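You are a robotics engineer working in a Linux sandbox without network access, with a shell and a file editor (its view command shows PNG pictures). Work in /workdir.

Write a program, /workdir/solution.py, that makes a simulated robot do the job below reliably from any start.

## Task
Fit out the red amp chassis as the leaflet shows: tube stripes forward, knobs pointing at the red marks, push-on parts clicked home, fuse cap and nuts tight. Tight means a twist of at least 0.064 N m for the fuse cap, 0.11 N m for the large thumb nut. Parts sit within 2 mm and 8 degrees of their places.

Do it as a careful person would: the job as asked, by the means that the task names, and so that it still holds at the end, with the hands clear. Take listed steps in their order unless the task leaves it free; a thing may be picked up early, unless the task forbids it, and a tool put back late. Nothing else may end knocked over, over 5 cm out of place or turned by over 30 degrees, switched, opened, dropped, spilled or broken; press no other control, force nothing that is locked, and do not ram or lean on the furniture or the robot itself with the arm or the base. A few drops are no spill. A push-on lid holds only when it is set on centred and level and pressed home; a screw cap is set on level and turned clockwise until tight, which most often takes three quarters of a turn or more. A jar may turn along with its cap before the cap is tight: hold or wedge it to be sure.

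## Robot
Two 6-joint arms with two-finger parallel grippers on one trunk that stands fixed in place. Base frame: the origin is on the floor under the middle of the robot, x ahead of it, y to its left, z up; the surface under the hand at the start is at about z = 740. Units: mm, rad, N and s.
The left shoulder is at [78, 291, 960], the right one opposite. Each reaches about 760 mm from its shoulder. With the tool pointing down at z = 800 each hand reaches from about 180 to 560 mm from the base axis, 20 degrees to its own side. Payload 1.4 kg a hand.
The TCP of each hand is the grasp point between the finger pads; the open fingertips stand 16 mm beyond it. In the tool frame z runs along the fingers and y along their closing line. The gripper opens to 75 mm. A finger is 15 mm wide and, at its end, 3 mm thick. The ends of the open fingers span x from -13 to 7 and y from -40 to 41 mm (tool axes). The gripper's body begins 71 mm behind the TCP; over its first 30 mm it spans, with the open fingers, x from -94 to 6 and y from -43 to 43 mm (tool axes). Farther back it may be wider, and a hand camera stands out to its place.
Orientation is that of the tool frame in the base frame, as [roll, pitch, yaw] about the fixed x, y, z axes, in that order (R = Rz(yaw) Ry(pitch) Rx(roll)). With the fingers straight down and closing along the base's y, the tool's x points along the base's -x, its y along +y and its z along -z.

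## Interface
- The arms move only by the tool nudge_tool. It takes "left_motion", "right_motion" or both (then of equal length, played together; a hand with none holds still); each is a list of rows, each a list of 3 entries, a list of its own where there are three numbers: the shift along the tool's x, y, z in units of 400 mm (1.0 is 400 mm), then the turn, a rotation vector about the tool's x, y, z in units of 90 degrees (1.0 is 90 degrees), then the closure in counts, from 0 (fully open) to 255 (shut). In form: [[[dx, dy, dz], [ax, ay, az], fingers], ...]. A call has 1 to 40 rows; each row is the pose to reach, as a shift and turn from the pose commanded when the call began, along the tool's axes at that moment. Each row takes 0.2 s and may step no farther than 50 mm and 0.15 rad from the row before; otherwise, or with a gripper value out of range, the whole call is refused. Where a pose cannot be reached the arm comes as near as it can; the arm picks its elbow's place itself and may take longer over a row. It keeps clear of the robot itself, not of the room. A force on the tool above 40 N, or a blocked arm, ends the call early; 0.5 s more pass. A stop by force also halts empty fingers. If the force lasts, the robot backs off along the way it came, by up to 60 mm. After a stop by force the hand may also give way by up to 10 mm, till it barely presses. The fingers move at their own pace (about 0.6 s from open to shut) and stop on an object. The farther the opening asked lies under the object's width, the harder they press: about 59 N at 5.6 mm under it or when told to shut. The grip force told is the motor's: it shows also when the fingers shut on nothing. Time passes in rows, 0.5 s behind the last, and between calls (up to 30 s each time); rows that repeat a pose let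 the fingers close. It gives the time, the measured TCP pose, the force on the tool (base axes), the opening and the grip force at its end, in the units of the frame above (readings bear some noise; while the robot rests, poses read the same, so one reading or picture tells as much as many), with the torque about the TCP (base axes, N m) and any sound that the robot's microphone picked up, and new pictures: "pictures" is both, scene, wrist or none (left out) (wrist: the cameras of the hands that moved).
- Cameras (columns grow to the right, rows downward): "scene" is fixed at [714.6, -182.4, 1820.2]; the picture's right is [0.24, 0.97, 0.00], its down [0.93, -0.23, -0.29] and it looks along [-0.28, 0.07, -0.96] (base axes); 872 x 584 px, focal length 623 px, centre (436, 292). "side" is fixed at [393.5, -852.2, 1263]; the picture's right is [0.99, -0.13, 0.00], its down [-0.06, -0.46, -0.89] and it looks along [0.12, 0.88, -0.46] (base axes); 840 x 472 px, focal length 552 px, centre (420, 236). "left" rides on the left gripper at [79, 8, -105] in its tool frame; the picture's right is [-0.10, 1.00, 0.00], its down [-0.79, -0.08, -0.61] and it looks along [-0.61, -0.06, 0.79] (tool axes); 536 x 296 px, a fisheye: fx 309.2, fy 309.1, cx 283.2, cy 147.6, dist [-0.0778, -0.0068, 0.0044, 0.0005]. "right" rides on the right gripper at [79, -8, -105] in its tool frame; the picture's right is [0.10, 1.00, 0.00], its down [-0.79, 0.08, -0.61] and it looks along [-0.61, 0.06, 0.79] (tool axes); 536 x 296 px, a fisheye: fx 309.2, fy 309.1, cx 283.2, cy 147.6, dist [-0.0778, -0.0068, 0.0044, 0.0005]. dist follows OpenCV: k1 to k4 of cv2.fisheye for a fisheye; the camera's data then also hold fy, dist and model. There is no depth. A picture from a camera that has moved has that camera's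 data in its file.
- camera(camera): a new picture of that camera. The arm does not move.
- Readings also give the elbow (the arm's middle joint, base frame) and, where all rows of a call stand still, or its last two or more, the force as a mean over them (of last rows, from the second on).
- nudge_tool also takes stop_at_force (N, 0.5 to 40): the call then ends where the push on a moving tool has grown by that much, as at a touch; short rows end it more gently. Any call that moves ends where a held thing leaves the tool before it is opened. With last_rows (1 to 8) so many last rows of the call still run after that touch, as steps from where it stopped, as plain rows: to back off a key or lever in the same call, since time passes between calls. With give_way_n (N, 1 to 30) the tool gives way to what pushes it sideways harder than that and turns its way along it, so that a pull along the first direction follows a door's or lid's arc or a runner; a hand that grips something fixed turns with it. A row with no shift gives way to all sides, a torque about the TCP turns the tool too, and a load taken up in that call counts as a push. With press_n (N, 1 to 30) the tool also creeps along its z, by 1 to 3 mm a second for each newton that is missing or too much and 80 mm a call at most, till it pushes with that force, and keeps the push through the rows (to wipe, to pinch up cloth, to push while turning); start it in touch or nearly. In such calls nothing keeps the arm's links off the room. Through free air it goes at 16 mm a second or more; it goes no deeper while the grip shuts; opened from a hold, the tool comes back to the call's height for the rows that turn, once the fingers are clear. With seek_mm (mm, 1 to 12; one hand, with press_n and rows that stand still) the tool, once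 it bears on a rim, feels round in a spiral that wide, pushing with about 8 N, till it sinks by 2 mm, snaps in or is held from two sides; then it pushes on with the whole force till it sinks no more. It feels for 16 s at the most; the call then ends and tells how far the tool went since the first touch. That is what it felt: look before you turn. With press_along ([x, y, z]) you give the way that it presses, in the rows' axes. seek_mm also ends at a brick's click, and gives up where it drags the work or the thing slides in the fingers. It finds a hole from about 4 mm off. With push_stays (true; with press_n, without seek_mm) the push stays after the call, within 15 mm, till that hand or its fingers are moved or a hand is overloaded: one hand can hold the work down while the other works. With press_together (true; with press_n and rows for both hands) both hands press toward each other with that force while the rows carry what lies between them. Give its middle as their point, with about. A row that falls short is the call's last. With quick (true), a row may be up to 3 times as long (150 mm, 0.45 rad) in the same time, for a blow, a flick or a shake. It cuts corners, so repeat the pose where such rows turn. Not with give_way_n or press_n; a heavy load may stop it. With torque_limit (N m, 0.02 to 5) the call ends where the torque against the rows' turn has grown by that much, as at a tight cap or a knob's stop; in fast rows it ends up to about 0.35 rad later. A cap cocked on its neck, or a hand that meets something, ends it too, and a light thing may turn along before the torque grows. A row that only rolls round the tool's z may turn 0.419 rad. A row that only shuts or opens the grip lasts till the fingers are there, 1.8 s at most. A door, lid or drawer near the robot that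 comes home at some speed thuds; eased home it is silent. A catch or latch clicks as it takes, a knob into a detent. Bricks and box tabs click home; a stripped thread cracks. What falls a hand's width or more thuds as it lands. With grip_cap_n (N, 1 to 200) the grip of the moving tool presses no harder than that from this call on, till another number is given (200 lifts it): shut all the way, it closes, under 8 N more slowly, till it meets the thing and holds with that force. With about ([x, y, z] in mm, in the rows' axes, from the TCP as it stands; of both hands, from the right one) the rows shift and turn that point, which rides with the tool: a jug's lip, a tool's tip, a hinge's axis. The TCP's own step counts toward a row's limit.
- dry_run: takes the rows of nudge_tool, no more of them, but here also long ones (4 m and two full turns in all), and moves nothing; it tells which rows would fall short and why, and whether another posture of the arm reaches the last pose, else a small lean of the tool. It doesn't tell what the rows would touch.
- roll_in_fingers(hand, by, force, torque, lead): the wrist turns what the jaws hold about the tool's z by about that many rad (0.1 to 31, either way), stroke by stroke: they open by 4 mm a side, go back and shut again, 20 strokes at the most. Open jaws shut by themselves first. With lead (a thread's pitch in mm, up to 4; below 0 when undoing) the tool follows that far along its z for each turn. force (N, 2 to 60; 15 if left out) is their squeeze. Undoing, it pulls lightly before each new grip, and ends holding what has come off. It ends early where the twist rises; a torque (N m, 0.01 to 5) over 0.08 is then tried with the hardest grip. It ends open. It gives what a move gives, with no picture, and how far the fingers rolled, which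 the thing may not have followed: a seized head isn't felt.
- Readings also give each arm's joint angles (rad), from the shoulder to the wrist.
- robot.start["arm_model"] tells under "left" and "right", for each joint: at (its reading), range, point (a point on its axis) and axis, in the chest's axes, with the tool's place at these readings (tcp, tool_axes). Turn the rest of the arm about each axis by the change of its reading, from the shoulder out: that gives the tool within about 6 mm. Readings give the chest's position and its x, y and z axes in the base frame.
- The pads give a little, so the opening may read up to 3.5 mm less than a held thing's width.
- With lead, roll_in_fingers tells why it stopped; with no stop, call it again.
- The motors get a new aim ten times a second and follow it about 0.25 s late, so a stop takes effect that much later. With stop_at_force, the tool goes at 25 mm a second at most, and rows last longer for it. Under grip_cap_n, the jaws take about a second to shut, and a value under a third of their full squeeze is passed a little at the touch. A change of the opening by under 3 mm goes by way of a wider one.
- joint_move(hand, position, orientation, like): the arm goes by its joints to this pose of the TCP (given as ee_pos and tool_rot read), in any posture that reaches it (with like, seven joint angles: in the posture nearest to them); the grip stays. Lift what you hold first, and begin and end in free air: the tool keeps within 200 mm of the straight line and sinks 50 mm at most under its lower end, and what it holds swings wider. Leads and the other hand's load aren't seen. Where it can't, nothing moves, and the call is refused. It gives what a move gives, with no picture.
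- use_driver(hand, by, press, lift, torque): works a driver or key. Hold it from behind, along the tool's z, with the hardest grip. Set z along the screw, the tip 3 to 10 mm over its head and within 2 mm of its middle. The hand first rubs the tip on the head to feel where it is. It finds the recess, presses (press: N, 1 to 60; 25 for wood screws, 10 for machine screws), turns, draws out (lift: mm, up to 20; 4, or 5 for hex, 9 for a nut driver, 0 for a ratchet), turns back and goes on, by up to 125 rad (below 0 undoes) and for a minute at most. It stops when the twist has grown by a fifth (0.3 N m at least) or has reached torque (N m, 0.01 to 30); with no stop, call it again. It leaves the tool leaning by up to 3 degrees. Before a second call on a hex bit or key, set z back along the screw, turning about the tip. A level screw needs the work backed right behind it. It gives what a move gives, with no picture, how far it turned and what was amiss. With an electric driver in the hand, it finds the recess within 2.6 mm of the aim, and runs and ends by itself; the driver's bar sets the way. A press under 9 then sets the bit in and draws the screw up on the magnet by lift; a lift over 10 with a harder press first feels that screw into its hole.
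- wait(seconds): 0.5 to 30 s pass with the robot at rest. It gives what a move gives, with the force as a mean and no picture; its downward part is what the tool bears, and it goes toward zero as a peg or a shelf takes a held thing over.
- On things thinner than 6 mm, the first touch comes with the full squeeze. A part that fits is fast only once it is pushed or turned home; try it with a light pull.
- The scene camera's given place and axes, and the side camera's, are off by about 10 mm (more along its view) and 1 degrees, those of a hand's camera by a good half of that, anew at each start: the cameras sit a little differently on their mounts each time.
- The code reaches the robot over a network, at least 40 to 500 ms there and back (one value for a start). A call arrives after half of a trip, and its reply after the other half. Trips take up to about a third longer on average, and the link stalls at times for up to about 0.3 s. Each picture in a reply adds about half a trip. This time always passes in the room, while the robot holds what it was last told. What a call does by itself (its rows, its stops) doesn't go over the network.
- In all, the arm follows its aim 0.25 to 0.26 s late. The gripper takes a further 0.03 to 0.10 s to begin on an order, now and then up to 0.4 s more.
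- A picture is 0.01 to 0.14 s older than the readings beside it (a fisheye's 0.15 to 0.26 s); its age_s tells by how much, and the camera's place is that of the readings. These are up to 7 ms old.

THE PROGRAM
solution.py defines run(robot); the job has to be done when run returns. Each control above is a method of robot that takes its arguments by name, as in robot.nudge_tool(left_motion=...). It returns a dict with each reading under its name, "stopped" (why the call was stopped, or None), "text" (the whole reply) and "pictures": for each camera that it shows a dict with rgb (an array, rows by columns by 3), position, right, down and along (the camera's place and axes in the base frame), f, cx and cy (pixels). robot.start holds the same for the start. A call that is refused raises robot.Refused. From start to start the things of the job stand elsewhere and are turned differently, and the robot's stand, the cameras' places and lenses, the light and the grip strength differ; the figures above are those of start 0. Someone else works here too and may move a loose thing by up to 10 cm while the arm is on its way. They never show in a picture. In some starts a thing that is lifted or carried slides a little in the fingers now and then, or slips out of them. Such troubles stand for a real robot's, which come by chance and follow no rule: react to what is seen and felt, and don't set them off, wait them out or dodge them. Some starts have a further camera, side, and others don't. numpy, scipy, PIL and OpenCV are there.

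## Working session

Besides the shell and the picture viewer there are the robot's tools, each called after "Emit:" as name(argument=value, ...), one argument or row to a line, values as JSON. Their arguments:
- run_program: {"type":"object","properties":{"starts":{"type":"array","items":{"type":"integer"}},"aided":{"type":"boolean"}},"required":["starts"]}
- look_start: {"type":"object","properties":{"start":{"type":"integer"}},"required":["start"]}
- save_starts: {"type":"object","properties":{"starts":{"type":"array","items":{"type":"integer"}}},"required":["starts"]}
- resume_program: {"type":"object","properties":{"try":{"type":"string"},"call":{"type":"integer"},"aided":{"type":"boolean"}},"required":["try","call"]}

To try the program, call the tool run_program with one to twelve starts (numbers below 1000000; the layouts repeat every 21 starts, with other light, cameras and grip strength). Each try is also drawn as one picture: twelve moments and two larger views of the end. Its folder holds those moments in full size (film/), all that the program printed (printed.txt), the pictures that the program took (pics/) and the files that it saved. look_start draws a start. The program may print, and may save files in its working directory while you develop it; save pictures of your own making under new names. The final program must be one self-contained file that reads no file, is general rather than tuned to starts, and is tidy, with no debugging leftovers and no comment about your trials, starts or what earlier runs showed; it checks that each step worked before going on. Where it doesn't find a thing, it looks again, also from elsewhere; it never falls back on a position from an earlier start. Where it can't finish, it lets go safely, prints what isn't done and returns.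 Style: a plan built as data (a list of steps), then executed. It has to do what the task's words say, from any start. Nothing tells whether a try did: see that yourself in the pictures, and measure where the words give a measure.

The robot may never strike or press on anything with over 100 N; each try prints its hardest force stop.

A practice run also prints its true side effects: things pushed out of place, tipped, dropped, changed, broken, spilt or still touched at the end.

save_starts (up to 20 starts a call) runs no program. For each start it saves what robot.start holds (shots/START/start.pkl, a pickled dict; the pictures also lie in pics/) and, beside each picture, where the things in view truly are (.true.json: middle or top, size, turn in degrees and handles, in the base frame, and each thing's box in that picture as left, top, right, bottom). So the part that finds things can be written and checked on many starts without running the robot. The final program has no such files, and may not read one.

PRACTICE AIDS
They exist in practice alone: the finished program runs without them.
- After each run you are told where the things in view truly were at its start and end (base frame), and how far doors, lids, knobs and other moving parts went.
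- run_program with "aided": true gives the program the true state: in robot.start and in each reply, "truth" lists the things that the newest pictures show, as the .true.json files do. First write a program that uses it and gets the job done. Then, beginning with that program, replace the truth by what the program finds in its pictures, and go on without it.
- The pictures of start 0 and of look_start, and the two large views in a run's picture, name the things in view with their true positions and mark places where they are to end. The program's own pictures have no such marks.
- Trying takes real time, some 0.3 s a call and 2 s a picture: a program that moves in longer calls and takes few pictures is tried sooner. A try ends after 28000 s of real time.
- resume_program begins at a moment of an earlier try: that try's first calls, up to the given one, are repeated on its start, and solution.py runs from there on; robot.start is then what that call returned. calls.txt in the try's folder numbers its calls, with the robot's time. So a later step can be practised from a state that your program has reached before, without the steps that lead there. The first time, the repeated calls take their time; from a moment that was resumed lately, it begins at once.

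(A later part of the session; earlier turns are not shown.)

```bash
cd /workdir && cat src/p8_looking.py
```

```text
# ---------------------------------------------------------------- looking

# Views for the left arm, mirrored for the right: the place looked at, its distance, the hand's yaw and pitch.
CHASSIS_VIEWS = [((-50, 90, DECK), 320, 0, 10), ((-50, 60, DECK), 290, -70, 15), ((-50, 60, DECK), 270, -30, 30),
                 ((-40, 200, DECK), 300, 40, 10)]
VIEWS = grid((140, 170, 205, 245, 285, 330), np.arange(-150, 151, 15), np.arange(-30, 51, 10), (.12, .28))
PARK = np.array([1.3, -.1, 1.8, 1.3, 0, 0])
DRIFT = spread((0, 0, .02), (.06, .06, 0))
OVER_ALL_PARTS = BOARD + RECTIFIER.height + 15


def sight(cameras, points):
    """How well each hand camera's pose shows each point, beside the open fingers."""
    x, y, z = np.moveaxis(np.float32(carry(inverse(cameras), points)), -1, 0)
    across, down = np.abs(x) / np.maximum(z, 1), y / np.maximum(z, 1)
    behind_fingers = (across < .6) & (down > np.where(across > .15, -.14, .2))
    return ((across < 1) & (np.abs(down) < .44) & ~behind_fingers) * np.minimum(270 ** 2 / (x * x + y * y + z * z), 1)


class Lookout:
    """Moves the cameras and keeps the world up to date."""

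    def __init__(self, robot, kinds):
        self.robot, self.world, self.kinds = robot, World(), kinds
        self.arms = [Arm(robot, hand, self.world) for hand in SIDE]
        self.planner = Planner(self.world, self.arms)
        self.rng = np.random.default_rng(0)
        self.busy = None

    def go(self, arm, target, opening=None):
        """Take an arm to a pose or to joint angles by a clear way, after parking the other one. The fingers narrow first, or widen last."""
        if self.busy not in (None, arm):
            self.park()
        self.busy, arm.local = arm, np.eye(4)
        q = arm.solve(target) if target.ndim == 2 else target
        if arm.leeway(q) < -.01:
            raise Blocked("out of reach")
        if opening and opening < arm.opening - 1:
            arm.open_to(opening)
        path = self.planner.route(arm, q)
        arm.bias = np.zeros(6)
        arm.follow(path, 30 if arm.part else 40)
        if opening and opening > arm.opening + 1.5:
            arm.open_to(opening)

    def park(self):
        if self.busy:
            self.go(self.busy, PARK * (self.busy.side, 1, 1, 1, 1, 1))
            self.busy = None

    def overview(self, first=False):
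        """A picture of the scene camera, fitted to the board and the chassis."""
        world, picture = self.world, Picture(self.robot.camera(camera="scene")["pictures"]["scene"])
        if first:
            world.chassis.pose = shift(490)
            slide_roughly([picture], world.chassis, 220, 8, 8)
            board = Body(world.board.shape, world.chassis.pose, None)
            slide_roughly([picture], board, 120, 6, 5)
            self.scene_pose = inverse(board.pose) @ picture.told
            world.chassis.pose = inverse(board.pose) @ world.chassis.pose
        picture.assume(self.scene_pose, spread(1.5, 15))
        counts = adjust(picture, [world.chassis, world.board], (8, 6, 4, 3, 2, 2), world.hidden)
        if first and any(good < .3 * count for count, good in counts):
            raise Trouble("the chassis and its board are not clear in the picture")
        self.scene_pose = picture.pose
        return picture

    def begin(self):
        """Park both arms, find the bench and the easel, learn each arm's errors, and find the parts."""
        world = self.world
        for arm in self.arms:
            arm.synchronise()
            arm.follow(np.linspace(arm.aim, PARK * (arm.side, 1, 1, 1, 1, 1), 30))
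        pictures = [self.overview(first=True)]
        yaw = turn(Z, heading(pictures[0].pose @ inverse(pictures[0].told)))
        world.base = world.trunk.pose = shift(*(pictures[0].pose - yaw @ pictures[0].told)[:2, 3]) @ yaw
        for arm in self.arms:
            pictures += self.calibrate(arm)
            if arm is self.arms[0]:
                world.easel.pose = shift(230)
                slide_roughly([pictures[0], pictures[1], pictures[-1]], world.easel, 170, 26, 7)
                world.others = [world.easel]
            self.explore(arm, bench_tiles(), pictures)
        self.sort_out(pictures, bench_tiles())

    def calibrate(self, arm):
        """Pictures of the chassis from several sides, from which the arm learns its errors."""
        pictures = []
        for count, (place, distance, yaw, pitch) in enumerate(2 * CHASSIS_VIEWS):
            if count >= len(CHASSIS_VIEWS) and len(arm.sightings) >= 3:
                break
            poses = self.viewpoints(arm, np.multiply(place, (1, arm.side, 1)))
            misfit = np.abs((VIEWS - (distance, yaw * arm.side + 20 * (count > 3), pitch, .12)) / (40, 25, 15, .1)).sum(1)
            self.go_to_best(arm, poses, np.where(self.usable(arm, poses, 25 if len(arm.sightings) > 2 else 60), -misfit, -NEVER))
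            if arm.mount_found or arm.find_mount():
                pictures.append(self.look(arm))
        if len(arm.sightings) < 3:
            raise Lost(f"the {arm.hand} camera does not make out the chassis")
        return pictures

    def viewpoints(self, arm, place):
        """For each of VIEWS, the tool pose from which the camera sees a place, just clear of the fingers."""
        distance, yaw, pitch, lower = VIEWS.T
        spots = carry(arm.mount, distance[:, None] * unit(np.c_[0 * lower, -lower, 1 + 0 * lower]))
        return pointing(np.transpose(place), yaw * DEG, pitch * DEG) @ shift(*-spots.T)

    def usable(self, arm, poses, room=18):
        """Which poses are within reach and have room for the open hand."""
        usable = arm.leeway(arm.solve(arm.local @ poses)) > .04
        usable[usable] = self.world.solids().clearance(poses[usable], hand_balls(OPEN, OPEN), room + 1) > room
        return usable

    def go_to_best(self, arm, poses, merit):
        """Go to the best of some poses to which there is a way, and open the hand."""
        merit = merit - np.abs(arm.solve(poses) - arm.aim).max(1) / 4
        for best in np.argsort(-merit)[:6]:
            try:
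                if merit[best] > -NEVER / 2:
                    return self.go(arm, poses[best], OPEN)
            except Blocked:
                continue
        raise Blocked("no place to look from")

    def explore(self, arm, tiles, pictures, most=9):
        """Add pictures till they show the open squares of the bench on this arm's side from several sides."""
        cells = tiles + np.outer(floor_under(tiles) + 10, (0, 0, 1))
        solids = self.world.solids([self.world.floor, *(part for part in self.world.parts if not part.fitted)])
        cells = cells[(solids.distance(cells) > 0) & (cells[:, Y] * arm.side > -TILE)]
        if not len(cells):
            return
        poses = self.viewpoints(arm, self.rng.choice(cells, len(VIEWS)))
        fingers = carry(poses, hand_balls(OPEN, OPEN)[::6, :3])
        poses = self.rng.permutation(poses[self.usable(arm, poses, 25) & (fingers[..., Z].min(1) > OVER_ALL_PARTS)])[:300]

        def shown(cameras):
            quality = sight(cameras, cells)
            for row, camera in zip(quality, cameras):
                row[row > 0] *= ~solids.block(cells[row > 0], camera[:3, 3])
            return quality, unit(np.float32(cameras[:, None, :3, 3] - cells))

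        offers, directions = shown(poses @ arm.mount)
        fresh = [picture for picture in pictures if picture.fisheye]
        for count in range(most):
            for picture in fresh:
                [quality], [direction] = shown(picture.pose[None])
                offers *= 1 - quality * (.6 + .35 * np.exp(10 * ((directions * direction).sum(-1) - 1)))
            gains = offers.sum(1)
            if count and gains.max(initial=0) < min(4, .12 * len(cells)) or not len(gains):
                return
            self.go_to_best(arm, poses, gains * 4 / gains.max())
            fresh = [self.look(arm)]
            pictures += fresh

    def missing(self):
        kinds = [*self.kinds, DISH]
        for part in self.world.parts:
            kinds.remove(part.shape)
        return kinds

    def sort_out(self, pictures, tiles, leaning=False):
        """Find anew the loose parts on some squares of the bench, and any that are missing."""
        world = self.world
        former = [part for part in world.parts if not part.fitted and length(tiles[:, :2] - part.middle[:2]).min() < TILE * .7]
        world.parts = [part for part in world.parts if part not in former]
        found = find_parts([Scan(picture, world, world.parts) for picture in pictures], self.missing(), tiles, former, leaning)
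        self.take_in(found, former)

    def take_in(self, found, former):
        for part in found:
            for other in former:
                if other.shape is part.shape:
                    part.succeed(other)
        self.world.parts += found

    def search(self, centre=None):
        """Look over the bench again, all of it or round a place."""
        tiles, pictures = bench_tiles(centre, 125), []
        if self.busy:
            self.rise(self.busy, OVER_ALL_PARTS - self.busy.pose()[Z, 3])
        for arm in sorted(self.arms, key=lambda arm: arm is not self.busy):
            self.explore(arm, tiles, pictures)
        self.park()
        self.sort_out([*pictures, self.overview()], tiles, True)

    def rise(self, arm, height):
        """Take the hand straight up, as far as it can."""
        path = arm.line(arm.pose(), shift(z=max(height, 0)) @ arm.pose())
        reached = np.cumprod(arm.leeway(path) > min(0, arm.leeway(path[0])) - .005).sum()
        if height > 0 and reached > 1:
            arm.follow(path[:reached], 12)

    def look(self, arm):
        """A picture from the hand's camera, whose pose is fitted to the board and the chassis."""
        world, picture = self.world, arm.picture()
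        chassis, learning = world.chassis, len(arm.sightings) < 3
        if arm.part:
            arm.part.pose = picture.pose @ inverse(arm.mount) @ arm.held
        known = chassis.pose, chassis.cov + DRIFT

        def register(search):
            chassis.pose, chassis.cov = known
            picture.assume(picture.guess, picture.guess_cov)
            if search == "chassis":
                chassis.cov = spread((1e-3, 1e-3, 2), (5, 5, 1e-2))
                slide_roughly([picture], chassis, 110, 20, 3)
            elif search:
                aim_roughly(picture, [chassis, world.board], *search)
            counts = adjust(picture, [chassis, world.board], (8, 6, 4, 3, 2, 2)[not search:], world.hidden)
            count, good = np.sum(counts, 0)
            return good - .35 * count, counts, (picture.pose, picture.cov, chassis.pose, chassis.cov)

        tries = [register((9, 6) if learning else None)]
        (count, good), (others, more) = tries[0][1]
        if good + more < .5 * (count + others) and not learning:
            tries.append(register((1.5, 1.5)))
            if count > 80 and max(counts[0][1] for _, counts, _ in tries) < .35 * count:
                tries.append(register("chassis"))
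                tries = tries[:2 + (tries[2][1][0][1] > max(.55 * tries[2][1][0][0], 60))]
        merit, _, result = max(tries, key=lambda entry: entry[0])
        if merit > (30 if learning else 2):
            picture.pose, picture.cov, chassis.pose, chassis.cov = result
            arm.learn(picture)
        else:
            picture.assume(picture.guess, picture.guess_cov)
            chassis.pose, chassis.cov = known
        arm.anchor(picture)
        return picture

    def look_closely(self, arm, part, earlier):
        """A near picture of a part, from another side than the earlier ones and, if possible, facing its marks."""
        poses = self.viewpoints(arm, part.middle)
        eyes = (poses @ arm.mount)[:, :3, 3]
        views = unit(eyes - part.middle)
        merit = -VIEWS[:, 0] / 70 - np.maximum(part.shape.extent / 2 / VIEWS[:, 0] + VIEWS[:, 3] - .46, 0) * 15
        merit += self.rng.normal(size=len(merit)) / 10 - ((np.arcsin(views[:, Z]) / DEG - 47) / 22) ** 2
        if earlier:
            cosines = views @ unit(np.array([picture.pose[:3, 3] for picture in earlier]) - part.middle).T
            merit += 3 * np.minimum(np.arccos(np.minimum(cosines.max(1), 1)), 1.05)
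        if len(part.odds) > 1 and part.within(7) < .9:
            merit += 4 * mark_places(part, eyes)[1] @ part.chances
        best = np.flatnonzero(self.usable(arm, poses))
        best = best[np.argsort(-merit[best])][:150]
        solids, hull = self.world.solids([part]), carry(part.pose, part.shape.hull[::len(part.shape.hull) // 30 + 1])
        hull[:, Z] = np.maximum(hull[:, Z], floor_under(hull) + 2)
        self.go_to_best(arm, poses[best], merit[best] - [6 * solids.block(hull, eye).mean() for eye in eyes[best]])
        return self.look(arm)

    def inspect(self, part, pictures=(), strictness=1):
        """Measure a loose part from near by. Gives it as it was found, or nothing if it is not there."""
        world, kind, pictures, centre = self.world, part.shape, list(pictures), part.middle
        arm = min(self.arms, key=lambda arm: length(arm.root()[:3, 3] - centre) - 60 * (arm is self.busy))
        near = [other for other in world.parts if length(other.middle - centre) < 45 and not other.fitted and other.shape is not DISH]
        for count in (2, 3):
            while len(pictures) < count:
                pictures.append(self.look_closely(arm, part, pictures))
            rest = [other for other in world.parts if other not in near]
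            found = find_parts([Scan(picture, world, rest, centre) for picture in pictures], [other.shape for other in near],
                               bench_tiles(centre, 32), near, count > 2)
            same = min((other for other in found if other.shape is kind), key=lambda other: length(other.middle - centre), default=None)
            if same and same.score > 1.6 * kind.least and length(same.middle - centre) < 15:
                break
        world.parts = rest
        self.take_in([other for other in found if other.score > other.shape.least * strictness], near)
        if same not in world.parts:
            return None
        same.pose = levelled(kind, same.pose)
        refine(same, pictures, world, resting_spread(same, 3, 2, .8))
        for _ in range(2):
            if not same.known:
                pictures.append(self.look_closely(arm, same, pictures))
                refine(same, pictures[-1:], world, same.cov)
        return same

    def find(self, kind, favourite=None, pictures=()):
        """A loose part of this kind, freshly measured: the favourite, or else the one that is easiest to take."""
        place = favourite and favourite.middle
        for attempt in range(6):
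            parts = [part for part in self.world.parts if part.shape is kind and not part.fitted]
            if parts and (attempt or favourite in (None, *parts)):
                part = favourite if favourite in parts else min(parts, key=self.planner.effort)
                place, part = part.middle, self.inspect(part, pictures if part is favourite else (), .9 ** attempt)
                if part:
                    return part
            self.search(None if attempt in (2, 4) else place)
        raise Lost(f"cannot find a {kind.name}")
```

```bash
cd /workdir && grep -n "class Tight\|class Trouble\|class Blocked\|class Lost" -A2 src/*.py && cat src/p6_planning.py
```

```text
src/p1_geometry.py:21:class Trouble(Exception):
src/p1_geometry.py-22-    """A step did not work and may be tried again."""
src/p1_geometry.py-23-
--
src/p1_geometry.py:25:class Lost(Exception):
src/p1_geometry.py-26-    """The job cannot go on."""
src/p1_geometry.py-27-
--
src/p1_geometry.py:29:class Blocked(Trouble):
src/p1_geometry.py-30-    """There is no clear way for the arm."""
src/p1_geometry.py-31-
--
src/p1_geometry.py:33:class Tight(Trouble):
src/p1_geometry.py-34-    """A turn has met the twist at which it was to stop."""
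src/p1_geometry.py-35-
# ---------------------------------------------------------------- grasps, regrasps and paths

SPINS = np.arange(24) * 15 * DEG
ROLLED = (np.arange(24)[:, None] + np.arange(24)) % 24
NEVER = 1e3
REGRASP_COST, TOO_HARD = 6, 50
FINGER_ROOM, TIGHT_ROOM = 11, 6


def on_pad(points):
    """How far inside a finger's face points of the tool's frame lie."""
    return np.array([cv2.pointPolygonTest(PAD, (float(x), float(z)), True) for x, _, z in points])


def squared(kind, held):
    """How a part lies in the hand once the pads have turned its axis into their plane and pushed it to the middle."""
    axis = held[:3, Z]
    pivot = held[:3, 3] + axis * np.clip(((0, 0, 8) - held[:3, 3]) @ axis, 0, kind.height)
    if abs(axis[Y]) > .75:
        return shift(y=-carry(held, [kind.middle])[0, Y]) @ held
    swing = np.cross(axis, unit(axis * (1, 0, 1)))
    return shift(y=-pivot[Y]) @ about(shift(*pivot), twist(np.r_[unit(swing) * np.arcsin(length(swing)), 0, 0, 0])) @ held


class Grasps:
    """The ways to hold a kind of part: poses[spin, hold] is the tool in the part's frame."""

    def __init__(self, kind):
        holds, costs, widths, pitches = [], [], [], []
        for grip in kind.grips:
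            band, width, spins = grip.band, grip.width, grip.spins
            levels = np.arange(0, kind.height + .1, 1.)
            in_band = (levels >= band[0]) & (levels <= band[1])
            wider = (np.interp(levels, kind.levels, kind.radii) > width / 2 + .4) & ~in_band
            heights = {max(band[1] - 12, np.mean(band)), min(band[0] + 12, np.mean(band))}
            slants = [slant * DEG for slant in range(-180, 181, 10) if grip.slants[0] <= abs(slant) <= grip.slants[1]]
            for pitch, height, depth, aside in grid(slants, sorted(heights), kind.depths, kind.asides):
                corner = 4 * np.sin(2 * pitch) * (depth > 9 and kind.height < 22)
                hold = pointing((aside, 0, height), 0, pitch) @ shift(1.5 + max(8 - depth, 0) / 4 - corner, 0, -depth)
                axis = carry(inverse(hold), np.outer(levels, (0, 0, 1)) + (aside, 0, 0))
                inside = on_pad(axis)
                touch = (inside[in_band] > 1.5).sum()
                wanted = min(band[1] - band[0], 22)
                if touch < min(6, wanted) or (inside[wider] > -2.5).any() or axis[:, Z].min() < kind.radius - 64:
                    continue
                cost = 2 * max(1 - touch / wanted, 0) + (max(depth - 4, 0) / 8) ** 2 + abs(aside) / 50
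                holds.append(hold), widths.append(width), pitches.append(pitch)
                costs.append([cost if spins is None or round(spin / DEG) in spins else NEVER for spin in SPINS])
        self.poses = turn(Z, SPINS)[:, None] @ np.array(holds)
        self.cost, self.widths, self.pitches = np.transpose(costs), np.array(widths), np.array(pitches)


@dataclass(eq=False)
class Goal:
    """Where a part is to go, from how high it must be lowered, and whether it is to be screwed on there."""
    pose: np.ndarray
    lift: float = 25
    screwed: bool = False

    def rate(self, costs, poses):
        """From the costs of the hand's poses at each spin, those of arriving with them."""
        pitch = np.arccos(np.clip(-poses[..., Z, Z], -1, 1)) / DEG
        strokes = np.cumprod([np.roll(costs, k, 0) < costs.min(0) + 2.5 for k in range(1, 13)], 0).sum(0)
        turning = np.where(strokes > 2, 30 / np.maximum(strokes, 1), NEVER) * self.screwed
        return costs + turning + 1.5 * (pitch / 45) ** 2 + (np.maximum(pitch - 42, 0) / 6) ** 2 + NEVER * (pitch > 57)


@dataclass(eq=False)
class Move:
    """A grasp and where it takes the part: to its goal, or to a rest at which to take a new grip."""
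    cost: float
    arm: Arm
    grasp: np.ndarray
    width: float
    target: np.ndarray
    final: bool
    room: float = FINGER_ROOM


class Planner:
    def __init__(self, world, arms):
        self.world, self.arms = world, arms
        self.grasps, self.rng = {}, np.random.default_rng(0)

    def grasps_of(self, kind):
        if kind not in self.grasps:
            self.grasps[kind] = Grasps(kind)
        return self.grasps[kind]

    def pose_costs(self, arm, poses, width, part, lift=25, room=FINGER_ROOM):
        """How awkward each tool pose is, for the joints and for the room round the hand. Lying parts may be nudged."""
        world, balls = self.world, hand_balls(width, width + room)
        slack = np.minimum(arm.leeway(arm.solve(poses)), arm.leeway(arm.solve(shift(z=lift) @ poses)))
        costs = np.where((slack > .015) & (poses[:, Z, Z] < -.25), 3 * np.maximum(1 - slack / .2, 0) ** 2 + 6 * np.maximum(1 - slack / .08, 0), NEVER)
        lying = [other for other in world.parts if other is not part and not upright(other.pose)]
        firm, upper = world.solids([world.floor, part, *lying]), balls[:, Z] < -30
        checks = [(Solids([world.floor]), balls, 2.5, 12), (firm, balls[upper], 10, 12), (firm, balls[~upper], 7, 12)]
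        for solids, balls, wanted, hardness in checks + [(Solids([other]), balls, 4, 1.5) for other in lying]:
            left = np.flatnonzero(costs < NEVER)
            gap = solids.clearance(poses[left], balls, wanted)
            costs[left] += np.where(gap > -7, 5 * (1 - np.maximum(gap, 0) / wanted) ** 2 - hardness * np.minimum(gap, 0), NEVER)
        return costs

    def rest_costs(self, arm, part, rest, lift=25, spins=slice(None)):
        """The cost of every grasp of a part at a pose."""
        grasps = self.grasps_of(part.shape)
        costs = np.full(grasps.cost.shape, NEVER)
        for width in set(grasps.widths):
            chosen = np.zeros(costs.shape, bool)
            chosen[spins] = grasps.widths == width
            costs[chosen] = self.pose_costs(arm, rest @ grasps.poses[chosen], width, part, lift)
        return costs

    def free_spot(self, arms, part):
        """An open, level place within easy reach of these arms."""
        if part.shape is GUARD:
            return put_down(GUARD, shift(*GUARD.holders[0][0]))
        places = grid(np.arange(-190, 120, 15), np.arange(-465, 466, 15), [BOARD + 6])
        edge = np.abs((np.abs(places[:, :2] - (-50, 0)) - (160, 360)).max(1))
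        solids = self.world.solids([self.world.floor, part])
        room = np.minimum(solids.distance(places), solids.distance(places + (0, 0, 60)))
        strain = np.max([np.abs(length(places[:, :2] - arm.root()[:2, 3]) - 350) for arm in arms], 0)
        need = part.shape.height / 2 + 20
        merit = np.minimum(room, 90) - strain / 5 - 3 * np.maximum(need - edge, 0) - (NEVER if part.shape is FUSE else 25) * ~on_board(places)
        place = places[merit.argmax()]
        return shift(*place[:2], floor_under(place))

    def rests(self, arms, part):
        """The poses in which a part may be put down, each with its extra cost."""
        kind, spot = part.shape, self.free_spot(arms, part)
        tilts = kind.tilts if 180 in kind.tilts else kind.tilts[:2]
        return [(put_down(kind, spot @ turn(Z, angle) @ turn(Y, tilt * DEG) @ shift(*-kind.middle)), min(tilt, 2))
                for tilt in tilts for angle in (SPINS[::2] if tilt % 180 else [0])]

    def choices(self, arms, part, goal, regrasps):
        """Where the part may be taken next: the poses, what the rest of the way costs, and per arm the cost of each grasp there."""
        grasps, turns = self.grasps_of(part.shape), ROLLED[:1] if part.shape.keyed else ROLLED
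        tables = np.array([goal.rate(self.rest_costs(arm, part, goal.pose, goal.lift), grasps.poses)[turns] for arm in arms])
        targets, onward = goal.pose @ turn(Z, SPINS[:len(turns)]), np.zeros(len(turns))
        if regrasps:
            rests = self.rests(arms, part)
            targets = np.concatenate([targets] + [put_down(part.shape, rest @ turn(Z, SPINS)) for rest, _ in rests])
            tables = np.concatenate([tables] + [[self.rest_costs(arm, part, rest, spins=slice(None, None, 1 if abs(rest[Z, Z]) > .99 else 12))[ROLLED]
                                                 for arm in arms] for rest, _ in rests], 1)
            extras = np.repeat([REGRASP_COST + extra for _, extra in rests], len(SPINS))
            onward = np.r_[onward, np.full(len(extras), NEVER)]
            for _ in range(regrasps):
                holding = (tables + onward[:, None, None]).min(1, keepdims=True) + grasps.cost
                onward[len(turns):] = extras + (tables[:, len(turns):] + holding).min((0, 2, 3))
        return targets, onward, tables, len(turns)

    def effort(self, part):
        """How hard it is to take a part and to stand it up."""
        costs = min((self.rest_costs(arm, part, part.pose) + self.grasps_of(part.shape).cost).min() for arm in self.arms)
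        return min(costs, 20) + 3 * (not upright(part.pose)) + 10 * part.shape.least / part.score

    def plan_pick(self, part, goal):
        """The grasp that begins the cheapest way to the goal."""
        grasps, moves = self.grasps_of(part.shape), []
        here = {arm: self.rest_costs(arm, part, part.pose) + grasps.cost + part.shunned(grasps.poses) for arm in self.arms}
        able = [arm for arm in self.arms if here[arm].min() < TOO_HARD]
        for arms, regrasps in [([arm], regrasps) for regrasps in (0, 3) for arm in able] + [(self.arms, 3)] * bool(able):
            if regrasps and min(move.cost for move in moves) < min(here[arm].min() for arm in arms) + REGRASP_COST * len(arms) ** 2 + 4:
                continue
            targets, onward, tables, finals = self.choices(arms, part, goal, regrasps)
            costs = tables + onward[:, None, None] + np.array([here[arm] for arm in arms])[:, None]
            arm, way, spin, hold = np.unravel_index(costs.argmin(), costs.shape)
            moves.append(Move(costs.min(), arms[arm], grasps.poses[spin, hold], grasps.widths[hold], targets[way], way < finals))
        best = min(moves, key=lambda move: move.cost, default=None)
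        easiest = min(costs.min() for costs in here.values())
        if easiest > REGRASP_COST and part.shape is not GUARD:
            fetch = self.plan_fetch(min(self.arms, key=lambda arm: length(arm.root()[:3, 3] - part.middle)), part)
            fetch.cost += REGRASP_COST
            best = fetch if fetch.cost < min(easiest, TOO_HARD) else best
        if not best or best.cost >= NEVER:
            raise Blocked(f"no way to take the {part.shape.name}")
        return best

    def rough_grasps(self, arm, part, settings):
        """The grasps, widths and costs for rows of yaw, pitch, roll (in degrees), height on the part and depth."""
        kind, (yaw, pitch, roll, height, depth) = part.shape, settings.T
        axes = inverse(part.pose) @ pointing(part.pose[:3, 3], yaw * DEG, pitch * DEG) @ turn(X, roll * DEG)
        grasps, skew = shift(z=height) @ axes @ shift(z=-depth), np.abs(np.arcsin(np.clip(axes[:, Z, Y], -1, 1)))
        costs, widths = np.full(len(grasps), NEVER), np.zeros(len(grasps))
        usable = ((skew < 32 * DEG) | (kind.height < 30)) & (arm.leeway(arm.solve(part.pose @ grasps)) > .015)
        x, y, z = np.moveaxis(np.float32(carry(inverse(grasps[usable]), kind.hull)), -1, 0)
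        between = np.abs(y) * ((x < 7) & (z < 17) & (x > -8 + .7 * (z - 16)))
        widths[usable] = 2 * np.ceil(between.max(1))
        bulge = widths[usable] - 2 * (between * ((np.abs(x + 1) < 8) & (np.abs(z - depth[usable, None]) < 8))).max(1)
        costs[usable] = np.minimum(bulge, 8) + NEVER * (z.min(1) < -60)
        costs += 6 * np.sin(2 * skew) ** 2 + ((depth - 5) / 3.5) ** 2 + np.abs(height - kind.height / 2) / 15 + part.shunned(grasps)
        for width in set(widths[costs < NEVER]):
            chosen = (widths == width) & (costs < NEVER)
            costs[chosen] += self.pose_costs(arm, part.pose @ grasps[chosen], width, part, 15, TIGHT_ROOM)
        return grasps, widths, costs

    def plan_fetch(self, arm, part):
        """A rough grasp, perhaps askew and with little room, to get a part out of a corner."""
        kind, rng = part.shape, np.random.default_rng(0)
        bands = np.array([grip.band for grip in kind.grips])
        low, high = (19, kind.height - 12) if kind.height > 50 else (bands.min() + 2, bands.max() - 2)
        limits = np.array([(-360, -55, -60, low, 5), (360, 60, 60, high, 13)])
        settings = rng.uniform(*limits, (12000, 5))
        for scatter in (1, .7, .4, 0):
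            grasps, widths, costs = self.rough_grasps(arm, part, settings)
            order = np.argsort(costs)[:25]
            nearby = settings[order] + scatter * rng.normal(size=(40, 25, 5)) * (9, 5, 5, kind.height / 15, 1.5)
            settings = np.vstack([settings[order], np.clip(nearby.reshape(-1, 5), *limits)])
        return Move(costs.min(), arm, grasps[order[0]], widths[order[0]], None, False, TIGHT_ROOM)

    def plan_carry(self, arm, goal, straight=True):
        """Where best to take the held part; unless straight, not yet to its goal."""
        part, grasp, rng = arm.part, inverse(arm.held), np.random.default_rng(0)
        swings = turn(Z, rng.uniform(-np.pi, np.pi, 900) * (part.shape is not GUARD))
        if part.shape.extent < 35:
            swings = swings @ twist(rng.normal(size=(900, 6)) * (.6, .6, 0, 0, 0, 0))
        attitude = framed(arm.taken[:3, :3], (0, 0, 0)) @ shift(*-part.shape.middle)
        targets = put_down(part.shape, self.free_spot([arm], part) @ swings @ attitude)
        costs = self.pose_costs(arm, targets @ grasp, arm.width, part, room=TIGHT_ROOM) + TOO_HARD - 15 * targets[:, Z, Z]
        best = Move(costs.min(), arm, grasp, arm.width, targets[costs.argmin()], False)
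        for arms, regrasps in ([arm], 0), ([arm], 3), (self.arms, 3):
            if best.cost > REGRASP_COST * len(arms) ** 2 + 3:
                targets, onward, _, finals = self.choices(arms, part, goal, regrasps)
                poses = targets @ grasp
                costs = goal.rate(self.pose_costs(arm, poses[:finals], arm.width, part, goal.lift), poses[:finals]) + NEVER * (not straight)
                costs = np.r_[costs, self.pose_costs(arm, poses[finals:], arm.width, part, room=TIGHT_ROOM) + onward[finals:]]
                if costs.min() < best.cost:
                    best = Move(costs.min(), arm, grasp, arm.width, targets[costs.argmin()], costs.argmin() < finals)
        if best.cost >= NEVER:
            raise Blocked(f"nowhere to put the {part.shape.name}")
        return best

    def stroke(self, arm, target):
        """Between which angles the held part can be turned at its target."""
        angles = np.arange(-40, 41) * 5 * DEG
        costs = self.pose_costs(arm, target @ turn(Z, angles) @ inverse(arm.held), arm.width, arm.part, 8)
        free = costs < costs[37:41].min() + 2.5
        first, last = angles[40 + np.cumprod(free[41:]).sum()], angles[40 - max(np.cumprod(free[39::-1]).sum(), 4)]
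        first = min(first, max(last + 170 * DEG, 0))
        return first, max(last, first - 170 * DEG)

    def margins(self, arm, path, wanted=20):
        """The share of the wanted clearance that each point of a path has to spare; near its ends less is wanted."""
        poses = arm.pose_at(path)
        gaps = self.world.solids([arm.part]).clearance(poses, arm.balls(), wanted + 1)
        way = np.r_[0, np.cumsum(length(np.diff(poses[:, :3, 3], axis=0)))]
        needed = np.minimum(wanted, np.minimum(gaps[0] + way / 8, gaps[-1] + (way[-1] - way) / 8) - 1)
        return (gaps - needed) / np.maximum(needed, 5)

    def route(self, arm, goal):
        """A clear path of joint angles from where the arm is."""
        def raised(q, height):
            pose = arm.pose_at(q)
            lifts = shift(z=np.linspace(0, max(height - pose[Z, 3], 0), 4)[1:])
            lowest = np.minimum(np.maximum(LOWEST + .08, [-9, -9, STRAIGHT_ELBOW + .3, -9, -9, -9]), q)
            return list(np.clip(arm.solve(lifts @ pose), lowest, np.maximum(HIGHEST - .08, q)))

        def rated(corners):
            way = np.r_[0, np.cumsum(np.abs(np.diff(corners, axis=0)) @ (45, 45, 35, 25, 20, 12) + 1e-6)]
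            path = resampled(corners, way, np.linspace(0, way[-1], int(way[-1]) + 3))
            margins = self.margins(arm, path)
            return margins.min(), margins.argmin(), path

        options = [[arm.aim, goal]]
        options += [[arm.aim, *raised(arm.aim, height), *raised(goal, height)[::-1], goal]
                    for height in (830, 880, 930, 980, 1030, 1080)]
        options += [[arm.aim, *raised(arm.aim, height), np.array([arm.aim[0], .1, 1.5, 1.2, 0, arm.aim[5]]),
                     np.array([goal[0], .1, 1.5, 1.2, 0, goal[5]]), *raised(goal, height)[::-1], goal] for height in (0, 900, 1000)]
        best = -np.inf, 0, None
        for corners in options:
            if best[0] < 0:
                best = max(best, rated(corners), key=lambda entry: entry[0])
        for bend in self.rng.normal(size=(150, 6)) * (.06, .08, .1, .12, .12, .12):
            margin, worst, path = best
            if margin > -.15:
                break
            bent = path + np.outer(np.interp(range(len(path)), (0, worst, len(path) - 1), (0, 1, 0)), bend)
            if (arm.leeway(bent) >= np.minimum(arm.leeway(path), .03)).all():
                best = max(best, rated(bent), key=lambda entry: entry[0])
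        if best[0] < -.6:
            raise Blocked("no clear way for the arm")
        return best[2]

    def standoff(self, arm, pose, opening):
        """The best pose from which to come to a grasp in a straight line, or to which to leave it."""
        ways = unit(np.array([(0, 0, up) - (1 - up) * pose[:3, Z] for up in (.5, 1, 0)] + [-pose[:3, Z] * (1, 1, .3)]))
        distances = np.arange(10, 101, 10)
        poses = shift(*(ways[:, None] * distances[:, None]).reshape(-1, 3).T) @ pose
        gaps = self.world.solids().clearance(poses, hand_balls(opening, opening), 16).reshape(len(ways), -1)
        strain = 100 * np.maximum(.03 - arm.leeway(arm.solve(poses)), 0).reshape(gaps.shape)
        merit = np.minimum.accumulate(np.minimum(gaps, 6) - strain, 1) + gaps / 2 - distances / 40 - NEVER * (distances < 40)
        return poses[merit.argmax()]

    def widest(self, arm, part, width):
        """How far the fingers may open to let go of a part."""
        openings = np.minimum(width + np.array([7, 9, 11, 13, 16, 19, 22]), OPEN)
        poses = shift(z=np.array([0, 10, 20])) @ arm.pose()
        gaps = [self.world.solids([part, self.world.floor]).clearance(poses, hand_balls(opening, opening), 12).min() for opening in openings]
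        return openings[np.minimum((openings - width) / 2 - 1.5, np.array(gaps) + max(3 - gaps[0], 0)).argmax()]
```

```bash
cd /workdir && grep -n "def succeed" -A14 src/p4_world.py && grep -n "def shunned" -A8 src/p4_world.py && grep -n "def loosen" -A12 src/p4_world.py && grep -n "squeeze" src/p3_shapes.py | cut -c1-220
```

```text
129:    def succeed(self, former):
130-        """Take over what was known of the same part, unless it has moved."""
131-        poses = self.pose @ self.shape.variants
132-        nearest = poses[(poses[:, :3, :3] * former.pose[:3, :3]).sum((1, 2)).argmax()]
133-        if length(self.middle - former.middle) < 12 and nearest[:3, Z] @ former.pose[:3, Z] > .9:
134-            self.pose, self.odds, self.missed = nearest, former.odds, former.missed
135-
136-    @property
137-    def middle(self):
138-        return carry(self.pose, [self.shape.middle])[0]
139-
140-    def shunned(self, grasps):
141-        """An extra cost for grasps like those that failed."""
142-        poses = self.pose @ grasps
143-        return sum(8 * np.exp(-length((poses - pose)[..., :3, :] @ (30, 30, 30, 1)) / 15) for pose in self.missed)
140:    def shunned(self, grasps):
141-        """An extra cost for grasps like those that failed."""
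142-        poses = self.pose @ grasps
143-        return sum(8 * np.exp(-length((poses - pose)[..., :3, :] @ (30, 30, 30, 1)) / 15) for pose in self.missed)
144-
145-
146-class World:
147-    """What is known of the bench."""
148-
165:    def loosen(self, points):
166-        """Take the clicked-in part that is nearest to some points to have come loose."""
167-        latched = [part for part in self.parts if part.latched]
168-        if latched:
169-            part = min(latched, key=lambda part: Solids([part]).distance(points).min())
170-            part.latched, part.fitted = False, None
171-
172-    def hidden(self, points, eye, body):
173-        """Which points of a body have something else between them and the eye."""
174-        unseen = [self.trunk, *self.others] + [body] * isinstance(body, Part)
175-        return self.solids(but=unseen).block(points, eye)
176-
177-
138:    squeeze: float = 45
281:             lines=[((-15, y), (15, y), 3.6, "black") for y in range(-77, 78, 11)], holders=([(-167, 0)], 45, 12), squeeze=60, least=18)
```

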